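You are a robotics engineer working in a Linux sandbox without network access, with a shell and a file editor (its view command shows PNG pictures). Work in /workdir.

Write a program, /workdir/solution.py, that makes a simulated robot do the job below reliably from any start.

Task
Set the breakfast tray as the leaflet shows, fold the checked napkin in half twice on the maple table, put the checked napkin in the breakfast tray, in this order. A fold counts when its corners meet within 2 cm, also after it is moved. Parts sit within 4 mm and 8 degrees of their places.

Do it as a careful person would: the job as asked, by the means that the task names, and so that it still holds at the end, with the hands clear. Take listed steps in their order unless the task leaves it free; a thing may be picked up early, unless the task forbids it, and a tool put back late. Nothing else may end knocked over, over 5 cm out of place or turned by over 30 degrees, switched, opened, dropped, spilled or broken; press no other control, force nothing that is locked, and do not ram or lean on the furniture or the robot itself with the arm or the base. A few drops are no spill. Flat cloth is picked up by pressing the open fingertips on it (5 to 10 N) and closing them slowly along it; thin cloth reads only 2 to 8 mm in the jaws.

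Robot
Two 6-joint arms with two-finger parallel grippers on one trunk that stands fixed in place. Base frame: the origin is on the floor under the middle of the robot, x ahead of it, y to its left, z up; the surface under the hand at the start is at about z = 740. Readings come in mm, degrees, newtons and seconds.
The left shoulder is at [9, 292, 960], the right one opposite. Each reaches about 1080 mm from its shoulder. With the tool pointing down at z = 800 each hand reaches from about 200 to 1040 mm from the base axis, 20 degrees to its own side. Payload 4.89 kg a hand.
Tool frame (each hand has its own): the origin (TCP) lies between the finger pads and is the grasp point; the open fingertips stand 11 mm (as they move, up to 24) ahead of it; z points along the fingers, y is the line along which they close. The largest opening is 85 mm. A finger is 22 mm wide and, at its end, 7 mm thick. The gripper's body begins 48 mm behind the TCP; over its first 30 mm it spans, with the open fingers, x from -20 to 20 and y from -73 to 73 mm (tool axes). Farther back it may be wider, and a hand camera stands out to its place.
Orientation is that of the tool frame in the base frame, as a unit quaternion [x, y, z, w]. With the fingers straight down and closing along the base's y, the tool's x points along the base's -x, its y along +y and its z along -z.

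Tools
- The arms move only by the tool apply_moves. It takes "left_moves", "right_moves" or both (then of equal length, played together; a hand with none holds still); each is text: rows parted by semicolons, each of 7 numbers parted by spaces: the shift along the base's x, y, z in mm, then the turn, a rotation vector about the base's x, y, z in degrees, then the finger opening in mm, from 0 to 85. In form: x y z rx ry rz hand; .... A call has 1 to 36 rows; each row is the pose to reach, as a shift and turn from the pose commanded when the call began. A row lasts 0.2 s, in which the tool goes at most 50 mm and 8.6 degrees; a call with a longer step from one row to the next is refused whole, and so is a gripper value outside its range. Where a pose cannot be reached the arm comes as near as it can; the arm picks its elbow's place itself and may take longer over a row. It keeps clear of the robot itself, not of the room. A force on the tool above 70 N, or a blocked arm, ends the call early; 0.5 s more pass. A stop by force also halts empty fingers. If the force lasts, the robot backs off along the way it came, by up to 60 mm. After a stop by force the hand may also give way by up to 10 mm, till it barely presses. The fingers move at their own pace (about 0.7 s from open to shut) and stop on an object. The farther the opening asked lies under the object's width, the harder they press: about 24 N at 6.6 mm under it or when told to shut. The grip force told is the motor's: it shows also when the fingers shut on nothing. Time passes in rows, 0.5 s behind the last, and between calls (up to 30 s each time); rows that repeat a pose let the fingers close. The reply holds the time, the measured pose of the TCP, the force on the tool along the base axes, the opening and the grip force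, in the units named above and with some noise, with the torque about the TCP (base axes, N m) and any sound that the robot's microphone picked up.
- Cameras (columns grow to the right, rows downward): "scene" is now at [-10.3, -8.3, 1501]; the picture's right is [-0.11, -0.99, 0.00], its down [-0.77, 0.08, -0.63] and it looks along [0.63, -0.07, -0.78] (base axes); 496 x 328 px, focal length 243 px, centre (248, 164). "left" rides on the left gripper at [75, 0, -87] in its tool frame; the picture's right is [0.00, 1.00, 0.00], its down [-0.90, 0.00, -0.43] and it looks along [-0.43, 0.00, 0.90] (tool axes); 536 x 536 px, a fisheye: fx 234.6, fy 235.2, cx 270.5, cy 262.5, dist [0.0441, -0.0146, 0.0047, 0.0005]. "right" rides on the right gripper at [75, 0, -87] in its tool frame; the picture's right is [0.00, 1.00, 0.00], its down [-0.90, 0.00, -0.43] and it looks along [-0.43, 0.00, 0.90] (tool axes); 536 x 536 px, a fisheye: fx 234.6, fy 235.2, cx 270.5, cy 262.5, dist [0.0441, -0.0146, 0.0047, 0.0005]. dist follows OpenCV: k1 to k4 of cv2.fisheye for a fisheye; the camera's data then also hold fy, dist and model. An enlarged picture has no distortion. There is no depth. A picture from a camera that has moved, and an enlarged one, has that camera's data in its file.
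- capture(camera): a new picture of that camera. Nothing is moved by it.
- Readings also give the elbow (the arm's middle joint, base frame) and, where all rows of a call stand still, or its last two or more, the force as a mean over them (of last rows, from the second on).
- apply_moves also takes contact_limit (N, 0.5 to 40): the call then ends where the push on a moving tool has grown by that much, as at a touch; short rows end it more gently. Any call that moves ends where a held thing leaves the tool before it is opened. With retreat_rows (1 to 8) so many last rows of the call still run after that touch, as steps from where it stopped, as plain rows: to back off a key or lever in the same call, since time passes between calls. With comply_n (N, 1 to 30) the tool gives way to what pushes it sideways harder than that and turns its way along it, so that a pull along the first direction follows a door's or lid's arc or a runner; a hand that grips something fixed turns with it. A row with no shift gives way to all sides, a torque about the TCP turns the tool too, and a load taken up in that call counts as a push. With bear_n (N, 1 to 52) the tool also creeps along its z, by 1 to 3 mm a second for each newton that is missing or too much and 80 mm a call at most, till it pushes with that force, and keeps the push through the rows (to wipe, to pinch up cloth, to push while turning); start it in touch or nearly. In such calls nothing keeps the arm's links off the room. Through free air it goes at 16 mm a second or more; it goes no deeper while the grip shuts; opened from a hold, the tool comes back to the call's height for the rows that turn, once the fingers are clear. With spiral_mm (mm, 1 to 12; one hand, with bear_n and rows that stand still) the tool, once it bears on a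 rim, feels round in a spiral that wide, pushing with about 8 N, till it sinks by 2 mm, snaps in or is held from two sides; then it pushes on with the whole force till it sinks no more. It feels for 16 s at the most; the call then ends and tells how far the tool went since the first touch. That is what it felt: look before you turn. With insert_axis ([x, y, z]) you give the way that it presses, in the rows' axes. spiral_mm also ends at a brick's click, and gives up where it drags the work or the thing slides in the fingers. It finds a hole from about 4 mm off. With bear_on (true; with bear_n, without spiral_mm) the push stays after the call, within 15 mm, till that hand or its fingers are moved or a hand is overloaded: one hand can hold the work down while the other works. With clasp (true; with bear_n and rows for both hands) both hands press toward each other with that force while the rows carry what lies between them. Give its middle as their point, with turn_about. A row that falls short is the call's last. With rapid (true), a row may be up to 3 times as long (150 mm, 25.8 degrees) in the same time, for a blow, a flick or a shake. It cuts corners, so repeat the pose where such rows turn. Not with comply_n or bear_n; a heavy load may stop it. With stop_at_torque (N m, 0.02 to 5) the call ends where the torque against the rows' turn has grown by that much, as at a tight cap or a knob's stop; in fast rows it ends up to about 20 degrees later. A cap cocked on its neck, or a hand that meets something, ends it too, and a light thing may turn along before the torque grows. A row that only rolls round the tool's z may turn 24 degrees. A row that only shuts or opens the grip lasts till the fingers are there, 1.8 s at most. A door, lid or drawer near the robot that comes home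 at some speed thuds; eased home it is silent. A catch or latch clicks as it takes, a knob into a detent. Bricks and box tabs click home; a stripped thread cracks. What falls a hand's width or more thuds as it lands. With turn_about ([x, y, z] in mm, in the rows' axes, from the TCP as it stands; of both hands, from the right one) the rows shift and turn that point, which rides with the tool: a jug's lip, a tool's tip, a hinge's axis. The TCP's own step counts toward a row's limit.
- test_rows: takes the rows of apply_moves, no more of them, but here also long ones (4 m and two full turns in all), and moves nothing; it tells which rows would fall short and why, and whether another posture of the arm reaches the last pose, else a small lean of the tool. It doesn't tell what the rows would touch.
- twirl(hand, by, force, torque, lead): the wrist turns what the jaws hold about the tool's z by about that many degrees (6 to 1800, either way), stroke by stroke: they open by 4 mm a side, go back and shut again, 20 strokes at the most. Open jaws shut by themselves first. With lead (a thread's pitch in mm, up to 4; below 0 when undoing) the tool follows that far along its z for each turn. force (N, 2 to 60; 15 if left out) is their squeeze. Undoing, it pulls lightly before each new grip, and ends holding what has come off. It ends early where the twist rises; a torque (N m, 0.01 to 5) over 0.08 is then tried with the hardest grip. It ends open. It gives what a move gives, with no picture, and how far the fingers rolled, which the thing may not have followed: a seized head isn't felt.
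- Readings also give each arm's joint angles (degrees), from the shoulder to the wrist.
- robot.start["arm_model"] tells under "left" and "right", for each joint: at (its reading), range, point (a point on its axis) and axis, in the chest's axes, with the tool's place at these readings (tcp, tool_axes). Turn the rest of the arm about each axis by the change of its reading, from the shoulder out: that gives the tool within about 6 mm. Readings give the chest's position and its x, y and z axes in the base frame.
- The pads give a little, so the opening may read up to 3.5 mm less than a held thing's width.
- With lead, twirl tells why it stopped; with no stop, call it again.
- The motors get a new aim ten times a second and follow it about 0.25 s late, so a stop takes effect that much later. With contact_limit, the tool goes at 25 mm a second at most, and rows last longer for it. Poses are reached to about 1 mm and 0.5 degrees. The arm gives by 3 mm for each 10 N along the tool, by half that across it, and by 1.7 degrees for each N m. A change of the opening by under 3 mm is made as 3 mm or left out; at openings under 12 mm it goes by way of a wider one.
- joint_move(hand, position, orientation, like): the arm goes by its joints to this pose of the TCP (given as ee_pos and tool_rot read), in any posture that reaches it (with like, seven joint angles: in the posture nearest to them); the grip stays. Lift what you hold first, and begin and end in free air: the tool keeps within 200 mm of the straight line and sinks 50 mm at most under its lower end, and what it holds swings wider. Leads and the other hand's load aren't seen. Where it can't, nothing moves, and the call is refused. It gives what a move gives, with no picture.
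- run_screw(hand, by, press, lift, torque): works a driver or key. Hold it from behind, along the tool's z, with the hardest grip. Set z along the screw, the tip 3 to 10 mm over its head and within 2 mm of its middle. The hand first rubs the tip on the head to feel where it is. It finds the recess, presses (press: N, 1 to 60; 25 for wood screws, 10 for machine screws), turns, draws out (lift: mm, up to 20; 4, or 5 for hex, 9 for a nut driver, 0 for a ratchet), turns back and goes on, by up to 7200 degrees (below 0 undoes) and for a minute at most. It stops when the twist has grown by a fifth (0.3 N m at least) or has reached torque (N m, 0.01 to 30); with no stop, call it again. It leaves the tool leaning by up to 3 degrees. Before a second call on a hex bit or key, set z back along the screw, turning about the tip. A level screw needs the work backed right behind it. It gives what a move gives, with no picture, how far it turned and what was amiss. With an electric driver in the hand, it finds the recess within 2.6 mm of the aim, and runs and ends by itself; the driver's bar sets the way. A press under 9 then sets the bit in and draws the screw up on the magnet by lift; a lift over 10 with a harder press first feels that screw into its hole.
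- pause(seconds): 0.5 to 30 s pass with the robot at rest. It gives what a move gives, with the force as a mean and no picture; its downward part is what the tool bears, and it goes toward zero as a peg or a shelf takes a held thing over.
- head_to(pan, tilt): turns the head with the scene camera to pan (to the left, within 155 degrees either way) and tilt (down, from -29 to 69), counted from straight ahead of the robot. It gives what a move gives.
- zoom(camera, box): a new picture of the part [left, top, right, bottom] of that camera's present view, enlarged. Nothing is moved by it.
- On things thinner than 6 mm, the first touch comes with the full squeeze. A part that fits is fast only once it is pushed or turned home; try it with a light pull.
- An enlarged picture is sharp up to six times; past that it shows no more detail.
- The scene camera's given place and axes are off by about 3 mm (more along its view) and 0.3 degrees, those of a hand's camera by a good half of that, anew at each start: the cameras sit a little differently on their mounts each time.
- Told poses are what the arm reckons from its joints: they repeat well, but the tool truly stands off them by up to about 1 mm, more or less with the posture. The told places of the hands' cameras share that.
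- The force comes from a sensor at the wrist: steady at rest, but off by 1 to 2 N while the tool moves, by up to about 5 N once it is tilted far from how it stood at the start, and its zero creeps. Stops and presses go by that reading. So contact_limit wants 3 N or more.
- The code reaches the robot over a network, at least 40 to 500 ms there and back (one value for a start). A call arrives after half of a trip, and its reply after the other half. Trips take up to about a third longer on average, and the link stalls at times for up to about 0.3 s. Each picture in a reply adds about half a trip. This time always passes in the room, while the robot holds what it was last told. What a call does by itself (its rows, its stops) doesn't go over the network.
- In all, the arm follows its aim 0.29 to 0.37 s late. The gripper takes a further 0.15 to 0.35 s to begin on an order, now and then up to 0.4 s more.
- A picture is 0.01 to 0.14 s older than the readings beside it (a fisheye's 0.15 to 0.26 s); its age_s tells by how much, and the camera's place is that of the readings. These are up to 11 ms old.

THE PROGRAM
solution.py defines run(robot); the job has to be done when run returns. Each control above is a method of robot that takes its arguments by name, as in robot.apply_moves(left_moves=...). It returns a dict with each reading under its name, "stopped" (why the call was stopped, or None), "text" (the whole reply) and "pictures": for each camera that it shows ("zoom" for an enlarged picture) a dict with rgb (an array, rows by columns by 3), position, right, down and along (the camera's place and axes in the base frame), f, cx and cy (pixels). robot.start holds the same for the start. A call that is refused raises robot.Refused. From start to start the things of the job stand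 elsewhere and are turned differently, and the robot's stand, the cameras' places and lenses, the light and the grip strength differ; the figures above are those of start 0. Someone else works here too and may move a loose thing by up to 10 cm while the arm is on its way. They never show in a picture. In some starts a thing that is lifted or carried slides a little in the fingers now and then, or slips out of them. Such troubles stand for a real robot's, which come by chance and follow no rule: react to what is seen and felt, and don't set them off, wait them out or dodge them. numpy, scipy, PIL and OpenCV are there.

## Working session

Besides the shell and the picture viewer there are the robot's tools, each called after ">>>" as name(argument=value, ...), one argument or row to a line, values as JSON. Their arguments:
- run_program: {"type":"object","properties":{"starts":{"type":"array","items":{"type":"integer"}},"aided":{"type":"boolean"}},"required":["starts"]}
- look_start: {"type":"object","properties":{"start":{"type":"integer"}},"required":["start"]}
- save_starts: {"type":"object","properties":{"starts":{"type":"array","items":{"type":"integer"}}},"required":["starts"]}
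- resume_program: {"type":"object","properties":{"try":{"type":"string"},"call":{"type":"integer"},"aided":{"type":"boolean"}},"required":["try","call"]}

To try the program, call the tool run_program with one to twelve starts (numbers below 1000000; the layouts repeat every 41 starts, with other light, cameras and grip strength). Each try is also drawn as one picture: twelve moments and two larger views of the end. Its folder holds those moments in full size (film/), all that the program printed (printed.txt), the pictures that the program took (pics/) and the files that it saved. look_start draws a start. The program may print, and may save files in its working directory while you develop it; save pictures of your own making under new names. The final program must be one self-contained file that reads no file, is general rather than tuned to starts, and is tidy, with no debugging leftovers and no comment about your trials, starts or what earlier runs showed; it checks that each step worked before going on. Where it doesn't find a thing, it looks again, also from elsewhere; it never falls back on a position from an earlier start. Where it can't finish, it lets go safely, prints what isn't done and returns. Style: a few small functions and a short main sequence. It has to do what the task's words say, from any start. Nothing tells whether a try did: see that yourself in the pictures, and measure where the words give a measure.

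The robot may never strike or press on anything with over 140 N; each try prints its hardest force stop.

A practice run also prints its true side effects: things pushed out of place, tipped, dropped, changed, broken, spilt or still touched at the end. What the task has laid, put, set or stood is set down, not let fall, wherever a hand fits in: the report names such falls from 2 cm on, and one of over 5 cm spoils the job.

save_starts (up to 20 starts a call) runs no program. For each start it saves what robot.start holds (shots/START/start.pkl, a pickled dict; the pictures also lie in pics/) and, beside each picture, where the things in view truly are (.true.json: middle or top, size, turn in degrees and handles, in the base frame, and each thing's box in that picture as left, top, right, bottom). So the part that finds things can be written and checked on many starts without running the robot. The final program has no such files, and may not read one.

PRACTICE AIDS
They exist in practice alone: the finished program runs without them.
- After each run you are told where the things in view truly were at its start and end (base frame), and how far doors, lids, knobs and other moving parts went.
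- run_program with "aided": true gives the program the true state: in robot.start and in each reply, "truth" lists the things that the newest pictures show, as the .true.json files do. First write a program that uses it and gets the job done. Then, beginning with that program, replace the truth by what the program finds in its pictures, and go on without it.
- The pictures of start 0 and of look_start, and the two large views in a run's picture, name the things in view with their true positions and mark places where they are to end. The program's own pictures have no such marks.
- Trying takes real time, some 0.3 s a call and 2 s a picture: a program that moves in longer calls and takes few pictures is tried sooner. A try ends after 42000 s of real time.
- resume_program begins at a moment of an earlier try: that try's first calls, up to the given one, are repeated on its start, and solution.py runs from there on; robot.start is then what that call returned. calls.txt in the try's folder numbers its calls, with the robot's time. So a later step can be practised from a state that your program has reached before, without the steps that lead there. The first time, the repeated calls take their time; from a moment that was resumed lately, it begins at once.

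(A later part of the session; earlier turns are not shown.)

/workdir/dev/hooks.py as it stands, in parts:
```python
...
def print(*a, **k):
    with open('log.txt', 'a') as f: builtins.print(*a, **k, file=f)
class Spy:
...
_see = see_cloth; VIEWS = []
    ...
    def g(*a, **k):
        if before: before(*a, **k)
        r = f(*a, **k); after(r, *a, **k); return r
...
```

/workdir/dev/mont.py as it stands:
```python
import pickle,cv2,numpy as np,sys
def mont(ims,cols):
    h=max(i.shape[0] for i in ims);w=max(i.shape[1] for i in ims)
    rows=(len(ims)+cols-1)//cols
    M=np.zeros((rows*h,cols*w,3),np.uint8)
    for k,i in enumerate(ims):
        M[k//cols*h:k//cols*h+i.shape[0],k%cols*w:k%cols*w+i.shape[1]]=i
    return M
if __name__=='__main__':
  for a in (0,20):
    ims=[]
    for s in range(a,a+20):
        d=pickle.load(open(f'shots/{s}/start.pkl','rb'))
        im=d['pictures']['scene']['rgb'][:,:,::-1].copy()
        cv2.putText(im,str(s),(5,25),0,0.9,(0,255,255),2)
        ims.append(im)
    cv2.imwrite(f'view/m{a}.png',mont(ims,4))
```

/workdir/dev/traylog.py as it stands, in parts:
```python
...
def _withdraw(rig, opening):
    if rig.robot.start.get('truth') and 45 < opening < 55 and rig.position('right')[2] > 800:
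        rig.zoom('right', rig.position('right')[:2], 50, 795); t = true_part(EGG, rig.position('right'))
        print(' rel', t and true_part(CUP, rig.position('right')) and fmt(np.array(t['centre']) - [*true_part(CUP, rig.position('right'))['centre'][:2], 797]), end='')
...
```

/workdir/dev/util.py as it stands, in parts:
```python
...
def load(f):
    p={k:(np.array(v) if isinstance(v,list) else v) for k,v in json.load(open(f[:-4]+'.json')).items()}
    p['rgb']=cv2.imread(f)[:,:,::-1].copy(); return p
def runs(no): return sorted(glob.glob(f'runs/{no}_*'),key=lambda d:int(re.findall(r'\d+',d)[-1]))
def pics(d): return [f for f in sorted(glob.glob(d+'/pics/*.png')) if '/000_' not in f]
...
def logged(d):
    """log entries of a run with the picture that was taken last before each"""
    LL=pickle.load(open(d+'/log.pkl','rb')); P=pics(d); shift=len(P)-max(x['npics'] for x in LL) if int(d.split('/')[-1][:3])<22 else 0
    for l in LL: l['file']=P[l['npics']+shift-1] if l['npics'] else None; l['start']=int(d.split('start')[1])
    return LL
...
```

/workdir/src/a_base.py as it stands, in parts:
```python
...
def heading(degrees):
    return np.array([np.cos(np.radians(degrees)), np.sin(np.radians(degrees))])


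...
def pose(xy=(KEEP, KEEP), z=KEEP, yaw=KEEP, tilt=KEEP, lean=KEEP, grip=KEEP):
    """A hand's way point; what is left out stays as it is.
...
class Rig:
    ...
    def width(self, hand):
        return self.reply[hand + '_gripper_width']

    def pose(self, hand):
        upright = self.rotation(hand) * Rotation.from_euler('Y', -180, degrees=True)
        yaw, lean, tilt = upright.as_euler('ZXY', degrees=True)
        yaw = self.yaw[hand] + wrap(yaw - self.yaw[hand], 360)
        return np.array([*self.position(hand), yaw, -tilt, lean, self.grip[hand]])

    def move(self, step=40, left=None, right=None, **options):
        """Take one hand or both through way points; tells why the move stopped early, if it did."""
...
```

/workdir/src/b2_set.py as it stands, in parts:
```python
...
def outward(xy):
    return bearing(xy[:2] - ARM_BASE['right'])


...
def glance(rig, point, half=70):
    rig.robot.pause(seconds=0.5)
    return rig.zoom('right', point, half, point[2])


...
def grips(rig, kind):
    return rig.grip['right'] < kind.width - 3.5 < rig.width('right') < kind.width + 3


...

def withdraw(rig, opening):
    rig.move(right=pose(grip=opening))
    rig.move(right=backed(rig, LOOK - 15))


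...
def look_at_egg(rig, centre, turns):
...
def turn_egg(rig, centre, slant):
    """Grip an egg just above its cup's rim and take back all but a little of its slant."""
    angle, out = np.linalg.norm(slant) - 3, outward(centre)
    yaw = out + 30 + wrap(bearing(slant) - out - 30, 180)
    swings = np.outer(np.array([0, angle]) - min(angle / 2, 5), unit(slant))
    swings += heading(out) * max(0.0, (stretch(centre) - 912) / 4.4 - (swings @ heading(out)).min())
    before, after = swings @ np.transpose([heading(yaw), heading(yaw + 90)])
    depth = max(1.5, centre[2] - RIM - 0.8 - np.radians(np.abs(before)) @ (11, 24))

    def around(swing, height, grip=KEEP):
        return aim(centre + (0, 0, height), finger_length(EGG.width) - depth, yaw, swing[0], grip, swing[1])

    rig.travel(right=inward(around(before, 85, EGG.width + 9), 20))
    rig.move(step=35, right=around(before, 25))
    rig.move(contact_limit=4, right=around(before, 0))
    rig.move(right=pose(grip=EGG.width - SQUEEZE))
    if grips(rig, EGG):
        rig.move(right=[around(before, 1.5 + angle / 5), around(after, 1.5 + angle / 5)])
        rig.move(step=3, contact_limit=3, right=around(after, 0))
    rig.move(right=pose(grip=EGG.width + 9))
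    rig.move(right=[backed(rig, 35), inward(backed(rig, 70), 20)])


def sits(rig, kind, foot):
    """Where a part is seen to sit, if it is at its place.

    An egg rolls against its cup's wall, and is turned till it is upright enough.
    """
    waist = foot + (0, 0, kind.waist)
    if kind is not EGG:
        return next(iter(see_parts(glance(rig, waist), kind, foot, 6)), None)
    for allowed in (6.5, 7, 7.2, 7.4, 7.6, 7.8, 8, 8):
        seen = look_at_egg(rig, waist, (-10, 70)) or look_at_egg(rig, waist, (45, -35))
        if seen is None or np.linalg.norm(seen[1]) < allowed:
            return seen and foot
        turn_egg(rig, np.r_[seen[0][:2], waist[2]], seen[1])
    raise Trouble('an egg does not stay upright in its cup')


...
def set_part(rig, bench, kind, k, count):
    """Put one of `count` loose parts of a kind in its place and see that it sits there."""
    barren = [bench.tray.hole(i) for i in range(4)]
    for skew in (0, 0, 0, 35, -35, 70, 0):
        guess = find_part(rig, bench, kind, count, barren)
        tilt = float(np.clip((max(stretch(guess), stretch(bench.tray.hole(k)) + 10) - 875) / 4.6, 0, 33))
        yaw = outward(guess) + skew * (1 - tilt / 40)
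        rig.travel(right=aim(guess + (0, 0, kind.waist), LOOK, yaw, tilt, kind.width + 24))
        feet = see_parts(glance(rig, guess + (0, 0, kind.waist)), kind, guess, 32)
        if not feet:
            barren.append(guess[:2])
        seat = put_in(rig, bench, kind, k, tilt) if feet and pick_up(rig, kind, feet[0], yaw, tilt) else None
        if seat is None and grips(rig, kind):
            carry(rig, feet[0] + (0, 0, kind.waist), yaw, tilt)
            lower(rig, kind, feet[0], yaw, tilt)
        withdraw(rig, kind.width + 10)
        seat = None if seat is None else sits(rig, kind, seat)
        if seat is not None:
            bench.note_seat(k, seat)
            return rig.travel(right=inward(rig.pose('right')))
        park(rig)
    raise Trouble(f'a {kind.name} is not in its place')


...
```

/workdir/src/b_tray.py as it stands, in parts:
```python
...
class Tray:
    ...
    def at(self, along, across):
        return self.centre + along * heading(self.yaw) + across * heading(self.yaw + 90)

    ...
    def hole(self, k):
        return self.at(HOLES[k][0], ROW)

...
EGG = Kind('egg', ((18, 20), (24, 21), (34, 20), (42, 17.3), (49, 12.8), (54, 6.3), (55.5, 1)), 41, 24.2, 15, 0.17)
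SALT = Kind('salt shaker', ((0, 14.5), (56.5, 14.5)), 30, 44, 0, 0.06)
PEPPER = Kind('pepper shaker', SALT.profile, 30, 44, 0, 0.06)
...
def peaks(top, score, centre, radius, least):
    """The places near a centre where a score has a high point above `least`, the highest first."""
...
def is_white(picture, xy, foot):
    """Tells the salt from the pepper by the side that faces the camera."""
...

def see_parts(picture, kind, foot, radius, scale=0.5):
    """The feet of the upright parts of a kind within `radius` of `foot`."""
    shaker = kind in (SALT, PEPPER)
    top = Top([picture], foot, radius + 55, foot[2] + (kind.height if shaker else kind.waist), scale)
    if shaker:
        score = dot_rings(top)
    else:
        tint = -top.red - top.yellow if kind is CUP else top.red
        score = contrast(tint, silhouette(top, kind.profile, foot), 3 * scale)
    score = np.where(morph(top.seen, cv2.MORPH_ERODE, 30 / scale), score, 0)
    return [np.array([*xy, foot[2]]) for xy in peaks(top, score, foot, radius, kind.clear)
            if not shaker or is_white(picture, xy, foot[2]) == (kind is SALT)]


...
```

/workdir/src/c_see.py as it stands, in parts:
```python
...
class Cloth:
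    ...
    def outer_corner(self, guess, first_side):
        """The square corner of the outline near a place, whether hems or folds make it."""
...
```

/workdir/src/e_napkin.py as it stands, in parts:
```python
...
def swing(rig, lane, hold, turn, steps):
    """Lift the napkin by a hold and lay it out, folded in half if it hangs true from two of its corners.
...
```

```bash
cd /workdir; cat dev/mk.sh dev/hooks.py dev/clothlog.py dev/traylog.py dev/e17.py dev/e12.py dev/dbg.py dev/util.py dev/views.py; cat /tmp/e17b.py; cat dev/fake.py
```

```text
#!/bin/sh
# usage: mk.sh extra files...   (development build with logging hooks)
cd /workdir; cat src/a_base.py src/b_tray.py src/b2_set.py src/c_see.py src/d_act.py src/e_napkin.py src/f_main.py dev/dbg.py dev/hooks.py "$@" > solution.py; python -m py_compile solution.py


import pickle, time, builtins
LOG = []; T0 = time.time(); TRUTH = {}
def print(*a, **k):
    with open('log.txt', 'a') as f: builtins.print(*a, **k, file=f)
class Spy:
    def __init__(s, robot): s._r = robot; s.start = robot.start; s.Refused = robot.Refused; s.calls = 0; s.latest = []; s.keep(robot.start); s.npics = 0
    def resumed(s):
        s.start = dict(s._r.start); s.start['pictures'] = {c: s.capture(camera=c)['pictures'][c] for c in ('left', 'right', 'scene')}; return s
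    def keep(s, r):
        if r.get('pictures') and r.get('truth') is not None: s.latest = r['truth']
        for t in r.get('truth') or []: TRUTH[t['name'] + ('_top' if 'top' in t else '')] = t
    def __getattr__(s, name):
        def call(**kw):
            r = getattr(s._r, name)(**kw); s.calls += 1; s.keep(r); s.npics += name in ('zoom', 'capture')
            if name == 'apply_moves' and r['stopped'] and 'contact_limit' not in kw: print(f' [STOP call {s.calls}: {str(r["stopped"])[:70]}]', end='')
            if name == 'test_rows' and 'fall short' in r['text']: print(' [short:', r['text'][:110].replace('hand would fall short', '').replace('\n', ' '), ']', end='')
            return r
        return call
def note(rig, tag, **kw):
    N = TRUTH.get('checked napkin')
    LOG.append(dict(tag=tag, call=rig.robot.calls, npics=rig.robot.npics, t=rig.reply['time_s'], N=N, pose={h: rig.pose(h) for h in HANDS}, w={h: rig.width(h) for h in HANDS}, **kw))
    pickle.dump(LOG, open('log.pkl', 'wb')); return N
def snap_tips(rig, hand, tag):
    rig.zoom(hand, rig.position(hand)[:2], 60, rig.position(hand)[2] - 20); note(rig, tag, hand=hand)
_see = see_cloth; VIEWS = []
def see_cloth(pictures, centre, half, **kw):
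    c = _see(pictures, centre, half, **kw)
    name = f'v{len(VIEWS):02d}.png'; VIEWS.append(name)
    cv2.imwrite(name, draw(c, TRUTH.get('checked napkin'), name=name[:3], top=c.top if c else Top(pictures, centre, half, **kw))[:, :, ::-1])
    return c
def gaps(N):
    C = np.array(N['own_corners']); return [round(dist(C[i], C[j])) for i, j in ((0, 1), (1, 2), (2, 3), (3, 0), (0, 2), (1, 3))]
def true_bench():
    tb, b = TRUTH['maple table_top']['top'], TRUTH['breakfast tray']; g = TRUTH.get('grey side tray', dict(centre=[tb[0] + 15, tb[1] + 228], yaw=-90))
    return Bench(np.array([tb[0] - 400, tb[1]]), Tray(np.array(b['centre'][:2]), b['yaw']), Tray(np.array(g['centre'][:2]), g['yaw'], (280, 330)))
def stage(rig, tag, **kw):
    N = note(rig, tag, view=len(VIEWS) - 1, **kw); print(f'\n{tag} v{len(VIEWS) - 1} call {rig.robot.calls} t {rig.reply["time_s"]:.0f} real {time.time() - T0:.0f} open {N["lies_open"]} top {N["top_z"] - 740:.0f}', gaps(N), end=''); return N

def report(rig, tag, xy, half):
    cloth = look_down(rig, xy, half); N = stage(rig, tag)
    if cloth: C, stray = cloth.box(); print(' box', [round(dist(C[k].tip, C[k - 1].tip)) for k in range(2)], f'stray {stray:.0f} z', (np.array(N['own_corners'])[:, 2] - 740).round().astype(int).tolist(), end='')
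    return cloth
def spy(name, after, before=None):
    f = globals()[name]
    def g(*a, **k):
        if before: before(*a, **k)
        r = f(*a, **k); after(r, *a, **k); return r
    globals()[name] = g
def rel(origin): return str((np.array(TRUTH['checked napkin']['own_corners']) - [*origin, 740]).round().astype(int).tolist()).replace(' ', '')
def widths(rig): return [rig.width(h) for h in HANDS]
def truth(rig, tag, xy, z=760, camera='scene'):
    rig.zoom(camera, xy, 120 if camera == 'scene' else 70, z); N = note(rig, tag); C = np.array(N['own_corners'])
    print(f'\n {tag} t {rig.reply["time_s"]:.0f} w', widths(rig), gaps(N), rel(C.mean(0)[:2]), 'at', C.mean(0)[:2].round(), end='')
def _look(r, rig, xy, half=230):
    stage(rig, 'look' if half > 220 else 'check')
    if r: 
        C, stray = r.box(); print(f' a {r.openness:.2f} box', [round(dist(C[k].tip, C[k - 1].tip)) for k in range(2)], f'stray {stray:.0f}', end='')
        if stray < 20: print('', rel(np.mean(TRUTH['checked napkin']['own_corners'], 0)[:2]), end='')
    if rig.reply['time_s'] > LIMIT[0]: raise Enough
LIMIT = [1e9]
spy('look_down', _look)
spy('pinch', lambda r, rig, ways, *a: print(' pinch', [rig.width(h) for h in ways], end=''))
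spy('hoist', lambda r, rig, lane, hold, turn: print(f' hold {hold.span:.0f}>{r:.0f}/{hold.taut:.0f} c{hold.corners} turn {hold.turn:.0f}/{turn:.0f} w', widths(rig), end=''))
spy('trail_out', lambda r, rig, lane, hand, side: print(' trail', hand, end=''))
spy('trailing_corners', lambda r, rig, lane, span: (stage(rig, 'half'), print(' w', widths(rig), 'seen', r and [(c - lane).round().tolist() for c in r], 'true', rel(lane), end='')))
spy('push_to_edge', lambda r, *a: r and print(' tip', r[0].round(), f'edge {r[2] - TRUTH["maple table_top"]["top"][0] + 400:.0f}', rel(r[0]), end=''))
spy('take_corner', lambda r, rig, hand, tip, edge: truth(rig, 'scooped', tip, 745, hand))
spy('fold_and_stow', lambda r, rig, bench, *a, **k: print(' STOWED off', ((np.array(TRUTH['checked napkin']['centre'][:2]) - bench.tray.middle) @ np.array([heading(bench.tray.yaw), heading(bench.tray.yaw + 90)]).T).round(), end=''))
class Enough(Exception): pass
NAME = {'egg cup': 'egg cup', 'egg': 'boiled egg', 'salt shaker': 'small salt shaker', 'pepper shaker': 'small pepper shaker'}; RIG = []
def fmt(v, d=1): return str(np.round(np.asarray(v, float), d).tolist()).replace(' ', '').replace('.0,', ',').replace('.0]', ']')
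def true_part(kind, xy):
    c = [t for t in RIG[0].robot.latest if t['name'] == NAME[kind.name] and 'centre' in t and dist(t['centre'][:2], xy[:2]) < 60]
    return min(c, key=lambda t: dist(t['centre'][:2], xy[:2])) if c else None
def _off(kind, xy):
    t = true_part(kind, xy); return fmt(xy[:2] - np.array(t['centre'][:2])) if t else '?'
spy('glance', lambda r, rig, point, half=70: note(rig, 'glance' if half == 70 else 'egg', truth=rig.robot.latest, point=np.array(point), offset=rig.offset['right'].copy()))
spy('calibrate', lambda r, rig, bench: print('\ncalib', fmt(rig.offset['right'][:2]), fmt(rig.offset['scene'][:2]), 'breakfast tray' in TRUTH and fmt(bench.tray.centre - TRUTH['breakfast tray']['centre'][:2]), end=''))
spy('find_part', lambda r, rig, bench, kind, *a: print(f'\n{kind.name[:6]:6} t{rig.reply["time_s"]:.0f} c{rig.robot.calls} found', _off(kind, r), end=''))
spy('pick_up', lambda r, rig, kind, foot, yaw, tilt: print(f' tilt {tilt:.0f} see', _off(kind, foot), f'w {rig.width("right")}', '' if r else 'MISS', end=''))
spy('see_seat', lambda r, rig, bench, kind, k, *a: print(f' w {rig.width("right")} seat', r is not None and fmt(r[:2] - bench.tray.hole(k)), r is not None and kind is EGG and _off(CUP, r), end=''))
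spy('lower', lambda r, rig, kind, foot, yaw, tilt: print(' high', fmt(rig.position('right') - aim(foot + (0, 0, kind.waist), kind.ahead, yaw, tilt)[:3]), '' if r is not None else 'NOT IN', end=''))
spy('sits', lambda r, rig, kind, foot: print(f' sits {_off(kind, r)}' if r is not None else ' NOT SEEN', end=''))
spy('find_tray_again', lambda r, *a: print(' TRAY AGAIN', end=''))
def _egg(r, rig, centre, turns):
    t = true_part(EGG, centre); print('\n    egg', r and (fmt(r[0] - centre) + ' ' + fmt(r[1]) + f' {np.hypot(*r[1]):.1f}'), 'true', t and t['tilt'], end='')
spy('look_at_egg', _egg)
def _withdraw(rig, opening):
    if rig.robot.start.get('truth') and 45 < opening < 55 and rig.position('right')[2] > 800:
        rig.zoom('right', rig.position('right')[:2], 50, 795); t = true_part(EGG, rig.position('right'))
        print(' rel', t and true_part(CUP, rig.position('right')) and fmt(np.array(t['centre']) - [*true_part(CUP, rig.position('right'))['centre'][:2], 797]), end='')
spy('withdraw', lambda *a: None, _withdraw)
_grips = grips
def grips(rig, kind):
    if kind is EGG and rig.position('right')[2] > 805 and rig.position('right')[2] < 825: print(f' turn w {rig.width("right")}', end='')
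    return _grips(rig, kind)
def run(robot):
    rig = Rig(Spy(robot)); RIG.append(rig); LIMIT[0] = 820
    try:
        bench, pictures = find_bench(rig); spreader = Spreader(rig, bench)
        clear_heap(rig, bench, spreader, pictures); print(' CLEARED edge', round(bench.front[0] - TRUTH['maple table_top']['top'][0] + 400), end='')
        set_tray(rig, bench); print('\nTRAY DONE real', round(time.time() - T0), end='')
        fold_and_stow(rig, bench, spreader); park(rig); print('\nDONE', end='')
    except Exception as e:
        import traceback; print('\nEND', traceback.format_exc()[-600:] if not isinstance(e, (Trouble, Enough)) else repr(e)); let_go_safely(rig)
    print(' t', rig.reply['time_s'], 'real', round(time.time() - T0))
class Enough(Exception): pass
def find_napkin(rig, bench):
    if rig.reply['time_s'] > 400: raise Enough
    rig.capture('scene'); xy = np.array(TRUTH['checked napkin']['centre'][:2])
    cloth = look_down(rig, bench.lane + (130, 0), 250) if dist(xy, bench.lane + (130, 0)) < 170 else look_down(rig, xy, 201)
    if cloth is None: raise Enough
    return cloth
_fold_over = fold_over
def fold_over(rig, corners, span, slide): return _fold_over(rig, corners, span, slide or VARIANT[0])
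VARIANT = [0]
def run(robot):
    rig = Rig(Spy(robot)); seed = int(abs(rig.position('left')[0] * 10)); VARIANT[0] = 8 * (seed % 2)
    rig.travel(**{h: pose(PARK[h], HIGH, 0, 0, 0, 85) for h in HANDS}); robot.head_to(pan=-10, tilt=50); rig.capture('scene')
    bench = true_bench()
    try:
        lift_by_tip(rig, bench.lane, tips(find_napkin(rig, bench), bench))
        while rig.reply['time_s'] < 330: fold_and_stow(rig, bench); VARIANT[0] = 8 - VARIANT[0]
    except (Enough, Trouble) as e: print('\nEND', repr(e))


def draw(c, N=None, pts=(), name='', top=None):
    top = top or c.top
    im = top.rgb.astype(np.uint8).copy()
    px = lambda q: tuple(int(round(v)) for v in ((np.asarray(q[:2]) - top.origin) / top.scale)[::-1])
    if c is not None:
        cv2.drawContours(im, cv2.findContours(c.mask.astype(np.uint8), 0, 1)[0], -1, (0, 0, 255), 1)
        for h in c.hems:
            cv2.line(im, px(h.start), px(h.end), (0, 200, 0), 2)
            for q in (h.first_corner, h.last_corner):
                if q is not None: cv2.circle(im, px(q.tip), 7, (255, 0, 255), 2)
    for q in (N['own_corners'] if N else []): cv2.circle(im, px(q), 3, (255, 0, 0), -1)
    for q in pts: cv2.drawMarker(im, px(q), (0, 0, 0), 0, 14, 2)
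    im = im[::-1, ::-1].copy(); cv2.putText(im, name, (3, 18), 0, 0.6, (0, 0, 255), 2); return im
import json,glob,cv2,numpy as np,pickle,re,sys,os
sys.path.insert(0,os.path.dirname(__file__))
from mont import mont
def load(f):
    p={k:(np.array(v) if isinstance(v,list) else v) for k,v in json.load(open(f[:-4]+'.json')).items()}
    p['rgb']=cv2.imread(f)[:,:,::-1].copy(); return p
def runs(no): return sorted(glob.glob(f'runs/{no}_*'),key=lambda d:int(re.findall(r'\d+',d)[-1]))
def pics(d): return [f for f in sorted(glob.glob(d+'/pics/*.png')) if '/000_' not in f]
def label(im,t): cv2.putText(im,str(t),(3,14),0,0.5,(255,255,0),1); return im
def save(ims,cols,name='a'): cv2.imwrite(f'view/{name}.png',mont(ims,cols)[:,:,::-1])
def logged(d):
    """log entries of a run with the picture that was taken last before each"""
    LL=pickle.load(open(d+'/log.pkl','rb')); P=pics(d); shift=len(P)-max(x['npics'] for x in LL) if int(d.split('/')[-1][:3])<22 else 0
    for l in LL: l['file']=P[l['npics']+shift-1] if l['npics'] else None; l['start']=int(d.split('start')[1])
    return LL
def calibrated(l):
    from scipy.spatial.transform import Rotation
    p=load(l['file'])
    if p['position'][2]<1400 and 'offset' in l:
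        q=l['pose']['right']; p['position']=p['position']+Rotation.from_euler('ZXY',[q[3],q[5],180-q[4]],degrees=True).apply(l['offset'])
    return p
import sys; sys.path.insert(0,'dev')
from util import *
# usage: views.py RUNNO size cols tags(comma) [starts...]  : the top views of those stages, a row a start ('+' before the tags: no row breaks)
no,S,cols,tags=sys.argv[1],int(sys.argv[2]),int(sys.argv[3]),sys.argv[4]; only=sys.argv[5:]; ims=[]
for d in runs(no):
    s=d.split('start')[1]
    if only and s not in only or not os.path.exists(d+'/log.pkl'): continue
    row=[label(cv2.resize(cv2.imread(f"{d}/v{l['view']:02d}.png")[:,:,::-1],(S,S),interpolation=cv2.INTER_AREA),f"     {s} {l['tag']}") for l in pickle.load(open(d+'/log.pkl','rb')) if l['tag'] in tags.strip('+').split(',') and 'view' in l]
    ims+=row+[np.zeros((S,S,3),np.uint8)]*(-len(row)%cols if tags[0]!='+' else 0)
save(ims,cols)
def set_tray(rig, bench): pass
def find_bench(rig): park(rig); return true_bench(), [rig.robot.start['pictures']['scene']]
def find_tray_again(rig, bench): park(rig)
"""kinematic stand-in to catch typos: python dev/fake.py START"""
import sys,pickle,json,os,numpy as np,importlib.util,tempfile
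from scipy.spatial.transform import Rotation as Rot
sys.path.insert(0,'/workdir/dev'); from kin import Arm
class Fake:
    class Refused(Exception): pass
    def __init__(s,n):
        s.start=pickle.load(open(f'/workdir/shots/{n}/start.pkl','rb')); s.r=dict(s.start); s.r["stopped"]=None; s.r["right_ft_force"]=[0,0,0]
        s.start['truth']=json.load(open(f'/workdir/shots/{n}/pics/000_scene.true.json'))['things']
        s.arm={h:Arm(s.start['arm_model'][h],np.array([0,0,960.])) for h in ('left','right')}; s.q={h:s.arm[h].q0.copy() for h in s.arm}
        s.mount={h:(np.array(s.r[h+'_ee_pos']),Rot.from_quat(s.r[h+'_tool_rot'])) for h in s.arm}; s.scene=None
    def apply_moves(s,**k):
        r=dict(s.r)
        for h in s.arm:
            if h+'_moves' not in k: continue
            T=np.array([[float(v) for v in row.split()] for row in k[h+'_moves'].split(';')]); assert len(T)<=36
            p0,R0=np.array(r[h+'_ee_pos']),Rot.from_quat(r[h+'_tool_rot']); p,R=p0,R0; m=3 if k.get('rapid') else 1
            for t in T:
                p1,R1=p0+t[:3],Rot.from_rotvec(t[3:6],degrees=True)*R0
                assert np.linalg.norm(p1-p)<=50*m and np.degrees((R1*R.inv()).magnitude())<=8.6*m and 0<=t[6]<=85,(t,k); p,R=p1,R1
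                q,ok=s.arm[h].ik(p,R.as_matrix(),s.q[h])
                if ok: s.q[h]=q
                if not ok or (q<s.arm[h].lim[:,0]).any() or (q>s.arm[h].lim[:,1]).any(): print('UNREACHABLE',h,p.round(),ok,np.degrees(q).round())
            if 'contact_limit' in k and p[0]>340: p[2]=max(p[2],765)
            r[h+'_ee_pos'],r[h+'_tool_rot'],r[h+'_gripper_width']=list(p),list(R.as_quat()),t[6]+4
        r['time_s']=round(r['time_s']+len(T)*.2+.7,1); s.r=r; return r
    def pause(s,seconds): return s.r
    def head_to(s,**k): return s.r
    def test_rows(s,**k): return dict(text='')
    def pic(s,camera):
        p=dict(s.start['pictures'][camera])
        if s.scene and camera!='scene': p=s.scene(s,camera)
        elif camera!='scene': p=dict(s.start['pictures']['scene'])
        return p
    def capture(s,camera): return dict(s.r,pictures={camera:s.start['pictures'][camera]})
    def zoom(s,camera,box):
        assert box[0]<box[2] and box[1]<box[3],box
        return dict(s.r,pictures={'zoom':s.pic(camera)})
def square(centre,yaw,size=(293,293),edge=332):
    """a drawn top view of a flat napkin"""
    n=1600; a=(np.arange(n)-n/2); X=700-a[:,None]+0*a; Y=-100-a[None,:]+0*a[:,None]; c,s_=np.cos(np.radians(yaw)),np.sin(np.radians(yaw))
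    u=(X-centre[0])*c+(Y-centre[1])*s_+size[0]/2; v=-(X-centre[0])*s_+(Y-centre[1])*c+size[1]/2
    k=((np.cos((u-4.4)*2*np.pi/33.5)>0)*1+(np.cos((v-4.4)*2*np.pi/33.5)>0))/2
    col=np.array([185,170,150.])*(1-k[...,None])+np.array([175,125,45.])*k[...,None]
    im=np.where(((u>0)&(u<size[0])&(v>0)&(v<size[1]))[...,None],col,np.array([180,142,100.]))+np.random.randn(n,n,3)*2
    return dict(rgb=im.clip(0,255).astype(np.uint8),position=np.array([700,-100,100742.]),right=np.array([0,-1.,0]),down=np.array([-1.,0,0]),along=np.array([0,0,-1.]),f=1e5,cx=n/2,cy=n/2)
if __name__=='__main__':
    spec=importlib.util.spec_from_file_location('sol','/workdir/solution.py'); m=importlib.util.module_from_spec(spec); spec.loader.exec_module(m)
    os.chdir(tempfile.mkdtemp()); f=Fake(int(sys.argv[1])); tb=[t for t in f.start['truth'] if t['name']=='maple table'][0]['top']
    N=[t for t in f.start['truth'] if 'napkin' in t['name']][0]; e=tb[0]-390; y=max(tb[1]+45,-60); flat=square((e+190,y),0); strip=square((e+120,y),0,(146,293)); strip2=square((e+190,y),0,(293,146)); quad=square((e+120,y),3,(146,146)); heap=square(N['centre'],30,(120,120))
    def scene(s,c):
        t=open('log.txt').read() if os.path.exists('log.txt') else ''; n=t.count('FOLD'); xy=np.array(s.r['right_ee_pos'][:2])
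        if 'trail' in t: m.TRUTH['checked napkin']=dict(m.TRUTH['checked napkin'],centre=[e+130,y,741])
        if n>=2: return quad if t.count('check')<2 else square((e-10+73-34,-230),0,(146,146)) if xy[0]<600 else square(xy-(50,0),20,(146,146))
        if n==1: return strip2 if 'check' in t else strip
        return heap if xy[0]>680 else flat
    f.scene=scene
    N['own_corners']=[[e+45,y-70,741]]*4
    m.see_edge=lambda top,g: g; m.Spy.keep=lambda s,r,k=m.Spy.keep: m.TRUTH or k(s,r); m.run(f)
    print(open('log.txt').read()[:3000])
```

```bash
cd /workdir; python - <<'E'
import re
p='src/b2_set.py'; s=open(p).read()
s=s.replace("""    return rig.grip['right'] < kind.width - 3.5 < rig.width('right') < kind.width + 3
""","""    return rig.grip['right'] < kind.width - 3.5 < rig.width('right') < max(kind.width, kind.height) + 3
""")
s=s.replace("""def withdraw(rig, opening):
    rig.move(right=pose(grip=opening))
""","""def withdraw(rig, kind):
    rig.move(right=pose(grip=max(kind.width, rig.width('right')) + 10))
""")
s=s.replace("withdraw(rig, kind.width + 10)","withdraw(rig, kind)")
s=s.replace('''    """Grip an egg just above its cup's rim and take back all but a little of its slant."""
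    angle, out = np.linalg.norm(slant) - 3, outward(centre)
''','''    """Grip an egg just above its cup's rim and take back its slant, as far as the hand can swing."""
    angle, out = min(np.linalg.norm(slant) - 3, 38), outward(centre)
''')
s=s.replace("""        return next(iter(see_parts(glance(rig, waist), kind, foot, 6)), None)
    for allowed in (6.5, 7, 7.2, 7.4, 7.6, 7.8, 8, 8):
        seen = look_at_egg(rig, waist, (-10, 70)) or look_at_egg(rig, waist, (45, -35))
        if seen is None or np.linalg.norm(seen[1]) < allowed:
            return seen and foot
        turn_egg(rig, np.r_[seen[0][:2], waist[2]], seen[1])
""","""        return next(iter(see_shapes(glance(rig, waist), kind, foot, 6)), None)
    for allowed in (6.5, 7, 7.2, 7.4, 7.6, 7.8, *[8] * 8):
        seen = look_at_egg(rig, waist, (-10, 70)) or look_at_egg(rig, waist, (45, -35))
        if seen is None or np.linalg.norm(seen[1]) < allowed:
            return seen and foot
        centre, slant = seen
        centre[2] = max(waist[2], centre[2] - 1.5) if np.linalg.norm(slant) > 40 else waist[2]
        turn_egg(rig, centre, slant)
""")
open(p,'w').write(s)
p='src/b_tray.py'; s=open(p).read()
s=s.replace('''def see_parts(picture, kind, foot, radius, scale=0.5):
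    """The feet of the upright parts of a kind within `radius` of `foot`."""''','''def see_shapes(picture, kind, foot, radius, scale=0.5):
    """The feet of the upright parts of a kind's shape within `radius` of `foot`."""''')
s=s.replace('''    return [np.array([*xy, foot[2]]) for xy in peaks(top, score, foot, radius, kind.clear)
            if not shaker or is_white(picture, xy, foot[2]) == (kind is SALT)]
''','''    return [np.array([*xy, foot[2]]) for xy in peaks(top, score, foot, radius, kind.clear)]


def see_parts(picture, kind, foot, radius, scale=0.5):
    return [seen for seen in see_shapes(picture, kind, foot, radius, scale)
            if kind not in (SALT, PEPPER) or is_white(picture, seen[:2], seen[2]) == (kind is SALT)]
''')
open(p,'w').write(s)
p='dev/traylog.py'; s=open(p).read()
s=s.replace("""def _withdraw(rig, opening):
    if rig.robot.start.get('truth') and 45 < opening < 55 and""","""def _withdraw(rig, kind):
    if rig.robot.start.get('truth') and kind is EGG and""")
open(p,'w').write(s)
E
cat runs/023_start3/log.txt | head -40; python dev/views.py 023 200 9 look 6 16 20 22
```

```text
check v1 call 14 t 13 real 60 open 0.25 top 62 [96, 25, 215, 217, 110, 193] a 0.26 box [121, 155] stray 46 pinch [1.9] trail right
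look v2 call 28 t 44 real 344 open 0.52 top 30 [150, 236, 124, 258, 134, 347] a 0.53 box [288, 158] stray 49 CLEARED edge -2
calib [-1.5,0.7] [-3.7,0.8] [0.3,-0.2]
egg cu t55 c35 found [-12.5,2.5] tilt 12 see [-0.1,0.8] w 48.1  w 48.1 seat [1,-0.1] False high [0.7,-0.2,0.9]  sits [1.4,2]
egg cu t88 c52 found [-12.3,0.4] tilt 11 see [0.5,0.6] w 47.7  w 46.6 seat [-1.4,-1] False high [-0.2,0.1,-1]  sits [2,2.4]
egg    t121 c69 found [-16.9,0.1] tilt 13 see [1.3,0.8] w 41.4  w 41.4 seat [1.4,0.3] [1.4,2] high [-0.6,-0.1,5.2]  rel [0,1,5]
    egg [1.2,0.4,-0.1] [1.1,7.3] 7.4 true 7 turn w 41.4
    egg [-1.4,-1.8,0.2] [-6.3,-1] 6.4 true 7 sits [2.8,1.9]
egg    t187 c107 found [-17.5,-1] tilt 23 see [2.9,1.7] w 41.4  w 41.4 seat [-0.4,0.3] [2,2.4] high [0,0,6.4]  rel [0,0,7]
    egg [1.7,-1.8,-2.3] [-2.3,17.5] 17.6 true 14 turn w 39.6
    egg [-2.6,-3,-0] [-11.5,-4.7] 12.4 true 13 turn w 40.3
    egg [-2.6,-2.4,-0.2] [-5.3,-1.1] 5.4 true 7 sits [3,3.4]
salt s t278 c160 found [-11.3,1.6] tilt 12 see [0.6,1.5] w 30.0  [STOP call 167: stopped in row 21 (right hand): the held thing left the tool; the comm] w 24.1 seat [-2.2,-1.8] False
salt s t309 c182 found ?
salt s t329 c203 found [-5.6,2.4] tilt 12 see [1,0] w 29.6  w 29.6 seat [-1.9,-1.5] False [STOP call 216: stopped in row 2 (right hand): it sank and bears again, or is held fro] high [-0.5,-1.9,0.7]  NOT SEEN
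END Trouble('no loose salt shaker is to be seen')
 t 395.9 real 1676
```

View /workdir/view/a.png

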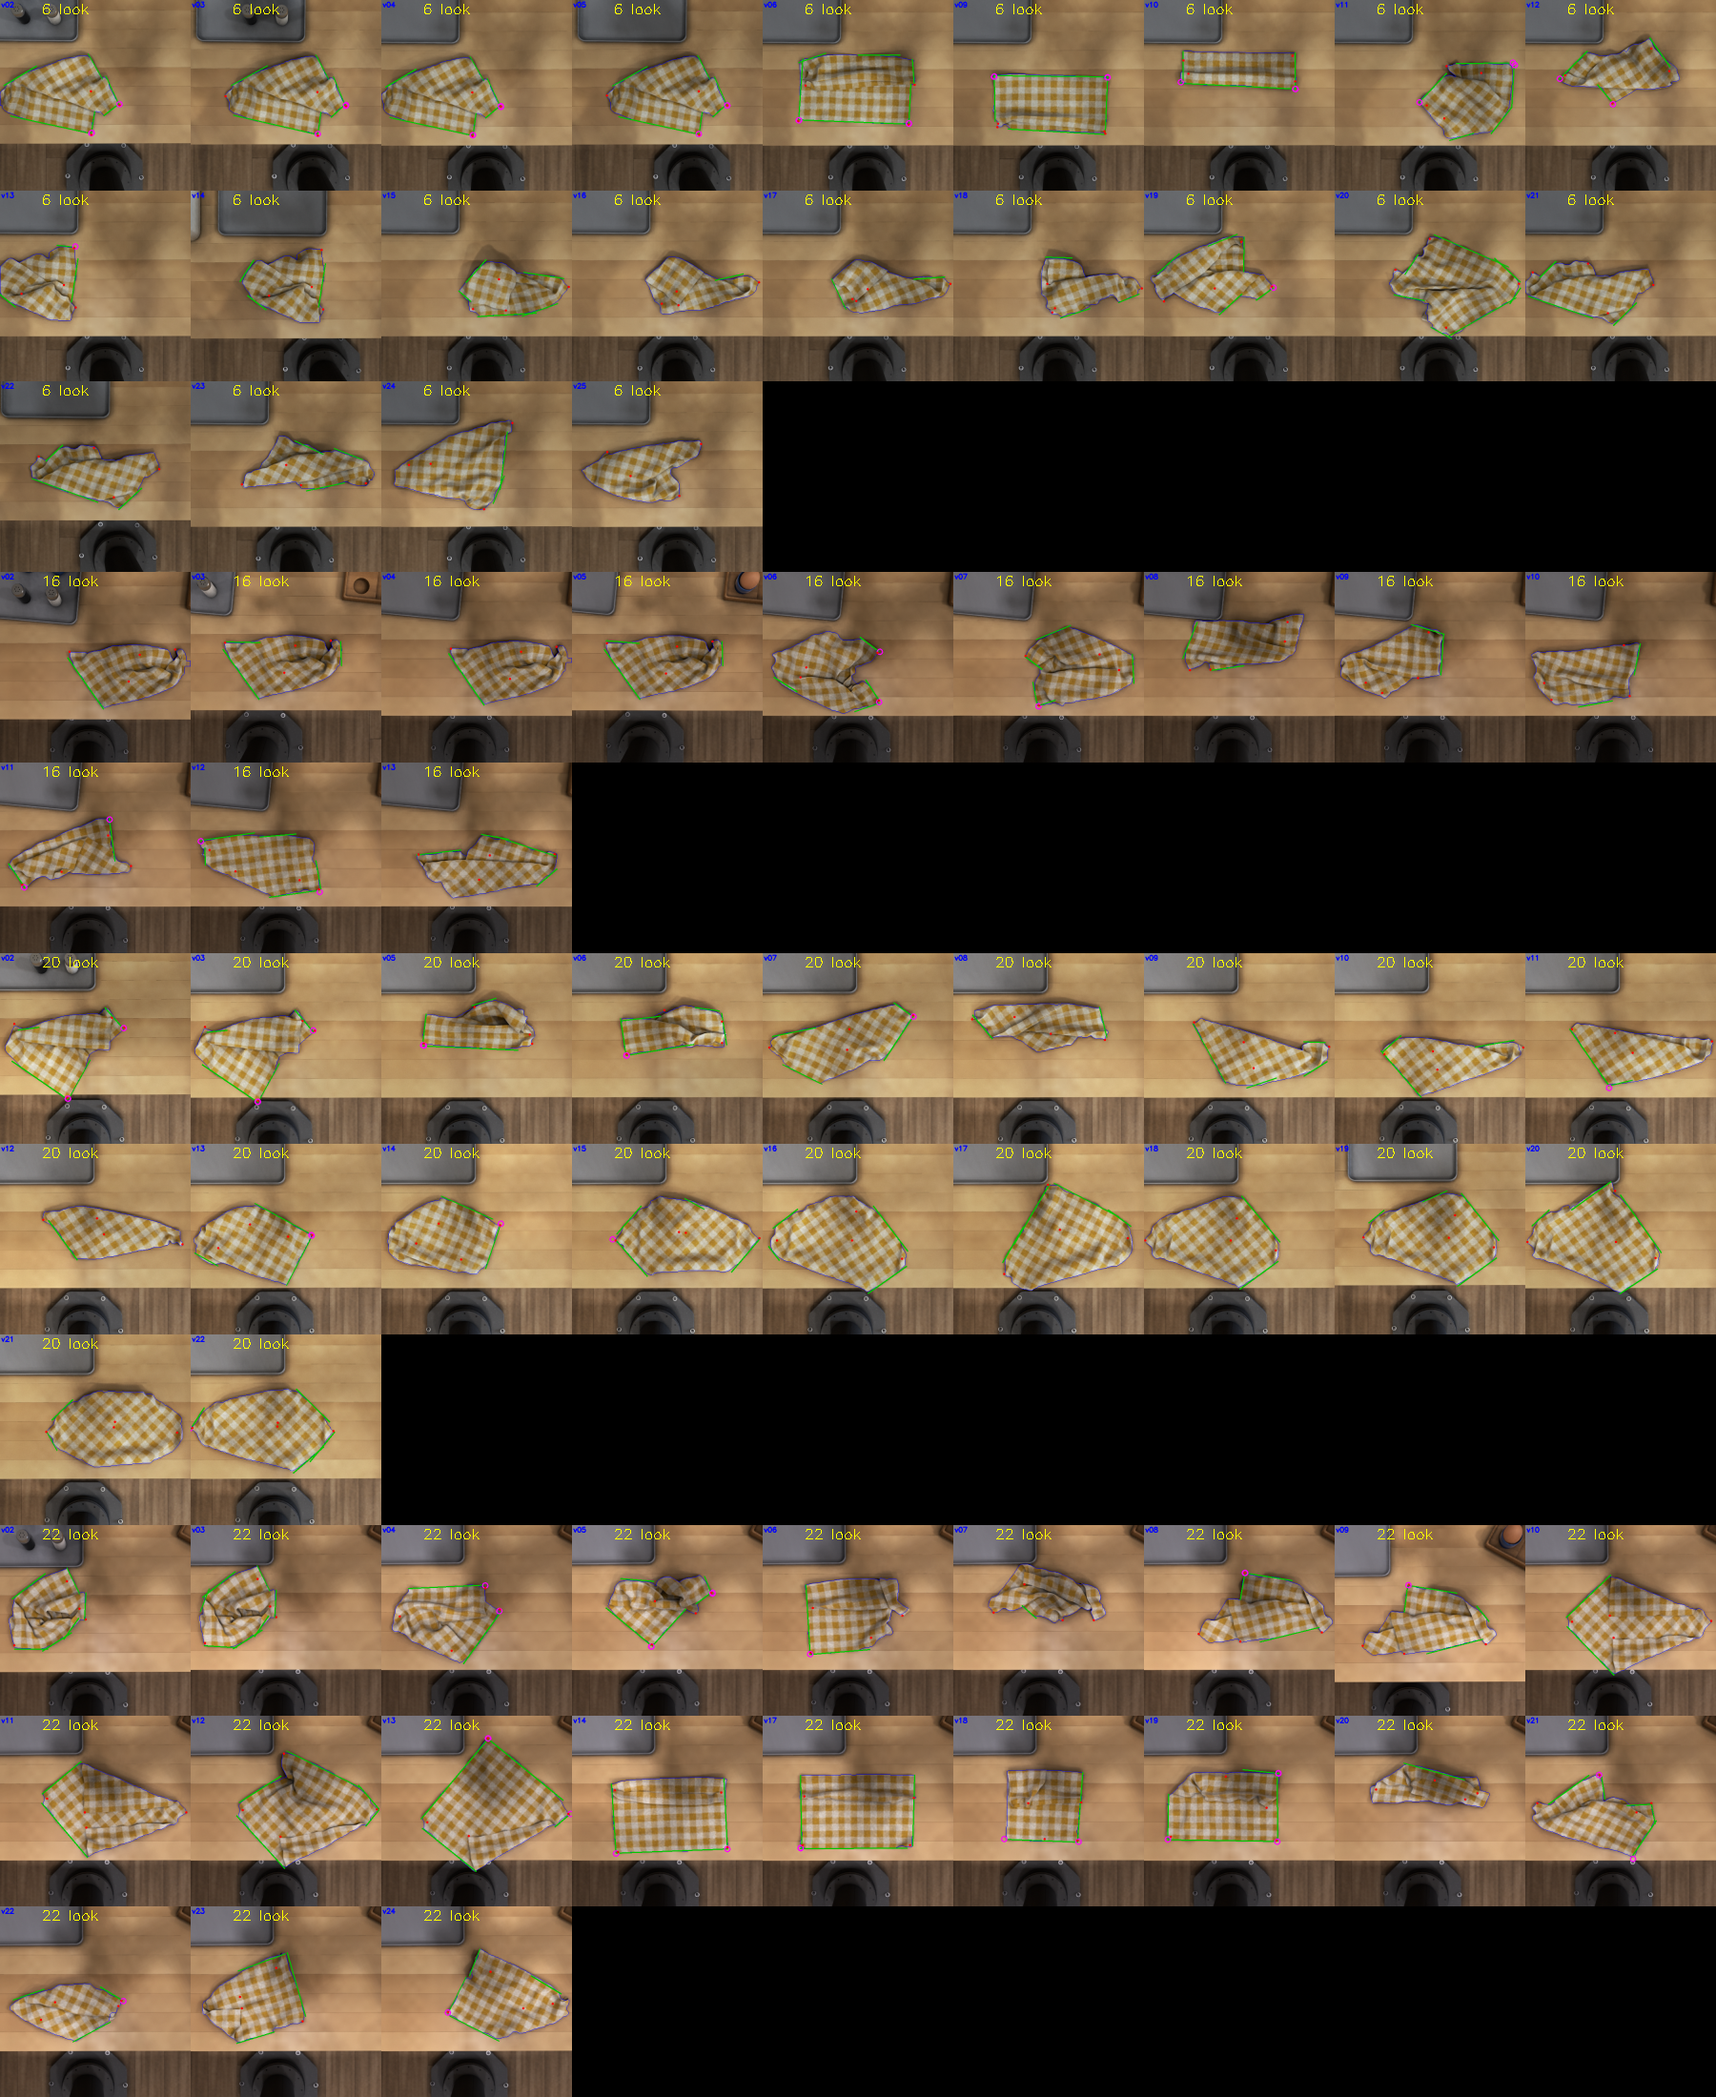

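```bash
cd /workdir; cat > dev/t_lane.py <<'E'
import sys,json,numpy as np
sys.path.insert(0,'/workdir'); import solution as S
for n in range(40):
    T=json.load(open(f'shots/{n}/pics/000_scene.true.json'))['things']; g=lambda name:[t for t in T if t['name']==name]
    tb=[t for t in g('maple table') if 'top' in t][0]['top']; b=g('breakfast tray'); e=tb[0]-400
    if not b: print(n,'no tray'); continue
    tr=S.Tray(np.array(b[0]['centre'][:2]),b[0]['yaw'])
    C=np.array([tr.at(a,c) for a in(-125,125) for c in(-165,165)]); k=C[:,0].argmin(); H=np.array([tr.hole(k) for k in range(4)]); j=H[:,0].argmin()
    print(n,'edge',round(e),'ty',round(tb[1]),'corner',(C[k]-(e,0)).round(),'hole',(H[j]-(e,0)).round(),end=' | ' if n%2==0 else '\n')
E
python dev/t_lane.py
cat > dev/t_flaw.py <<'E'
import sys; sys.path.insert(0,'dev'); sys.path.insert(0,'.')
from util import *; import solution as S
for no in sys.argv[1:]:
  for d in runs(no):
    if not os.path.exists(d+'/log.pkl'): continue
    P=pics(d)
    for l in logged(d):
        if l['tag']!='half': continue
        k=P.index(l['file']); C=np.array(l['N']['own_corners']); out=[]
        for f,hand,first in ((P[k-1],'left',S.heading(-90)),(P[k],'right',S.heading(0))):
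            p=load(f); c=p['position']+p['along']*(742-p['position'][2])/p['along'][2]; cl=S._see([p],c[:2],90)
            co=cl and cl.outer_corner(c[:2],first)
            if not co: out.append('none'); continue
            j=np.linalg.norm(C[:,:2]-co.tip,axis=1).argmin()
            out.append(f"flaw {np.linalg.norm(cl.outline-co.tip,axis=1).min():.1f} true {np.linalg.norm(C[j,:2]-co.tip):.0f} z {C[j,2]-740:.0f}")
        print(d[-12:],round(l['t']),out)
E
python dev/t_flaw.py 023
```

```text
0 edge 322 ty -90 corner [ 221. -566.] hole [ 326. -297.] | 1 edge 322 ty 10 corner [ 155. -288.] hole [ 413. -158.]
2 edge 322 ty -40 corner [ 309. -613.] hole [ 359. -586.] | 3 edge 322 ty -40 corner [ 357. -599.] hole [ 644. -588.]
4 edge 322 ty -90 corner [ 375. -674.] hole [ 420. -639.] | 5 edge 322 ty 10 corner [ 156. -352.] hole [ 433. -430.]
6 edge 322 ty 10 corner [ 356. -545.] hole [ 406. -517.] | 7 edge 372 ty -190 corner [ 197. -685.] hole [ 245. -659.]
8 edge 322 ty -190 corner [ 162. -721.] hole [ 211. -691.] | 9 edge 322 ty -90 corner [ 238. -572.] hole [ 525. -561.]
10 edge 322 ty 10 corner [ 163. -343.] hole [ 428. -454.] | 11 edge 372 ty -190 corner [ 267. -760.] hole [ 312. -724.]
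12 edge 322 ty -140 corner [ 227. -652.] hole [ 368. -401.] | 13 edge 372 ty -140 corner [ 142. -686.] hole [ 429. -675.]
14 edge 322 ty -140 corner [ 237. -334.] hole [ 523. -371.] | 15 edge 372 ty -190 corner [ 191. -601.] hole [ 381. -384.]
16 edge 322 ty -90 corner [ 253. -601.] hole [ 320. -321.] | 17 edge 322 ty -90 corner [ 213. -352.] hole [ 266. -374.]
18 edge 322 ty -90 corner [ 167. -574.] hole [ 342. -345.] | 19 edge 322 ty -90 corner [ 171. -395.] hole [ 375. -598.]
20 edge 372 ty -140 corner [ 145. -522.] hole [ 430. -479.] | 21 edge 322 ty -90 corner [ 194. -524.] hole [ 481. -518.]
22 edge 322 ty -90 corner [ 193. -540.] hole [ 363. -307.] | 23 edge 372 ty -140 corner [ 257. -603.] hole [ 301. -566.]
24 edge 322 ty -90 corner [ 187. -500.] hole [ 475. -508.] | 25 edge 322 ty -140 corner [  53. -660.] hole [ 335. -714.]
26 edge 322 ty -40 corner [ 192. -532.] hole [ 480. -535.] | 27 edge 322 ty -90 corner [ 161. -436.] hole [ 416. -302.]
28 edge 372 ty -90 corner [ 206. -405.] hole [ 261. -422.] | 29 edge 322 ty -140 corner [ 353. -696.] hole [ 405. -673.]
30 edge 372 ty -90 corner [ 234. -286.] hole [ 285. -569.] | 31 edge 322 ty -90 corner [ 177. -363.] hole [ 360. -585.]
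32 edge 322 ty -90 corner [ 223. -560.] hole [ 510. -554.] | 33 edge 322 ty -140 corner [ 212. -566.] hole [ 500. -569.]
34 edge 322 ty -90 corner [ 299. -664.] hole [ 348. -634.] | 35 edge 322 ty -140 corner [ 187. -658.] hole [ 472. -702.]
36 edge 372 ty -90 corner [ 241. -566.] hole [ 282. -530.] | 37 edge 322 ty -140 corner [ 264. -671.] hole [ 364. -400.]
38 edge 322 ty -40 corner [ 350. -418.] hole [ 399. -441.] | 39 edge 322 ty -90 corner [ 192. -376.] hole [ 477. -333.]
s/023_start1 619 ['none', 'none']
s/023_start6 339 ['none', 'none']
/023_start12 438 ['none', 'none']
/023_start13 393 ['none', 'none']
/023_start13 478 ['none', 'none']
/023_start17 374 ['none', 'none']
/023_start18 449 ['none', 'none']
/023_start18 516 ['none', 'none']
/023_start18 776 ['none', 'none']
/023_start20 294 ['none', 'none']
/023_start22 591 ['none', 'none']
/023_start23 399 ['none', 'none']
/023_start23 487 ['none', 'none']
/023_start25 282 ['none', 'none']
/023_start25 307 ['none', 'none']
/023_start25 482 ['none', 'none']
```

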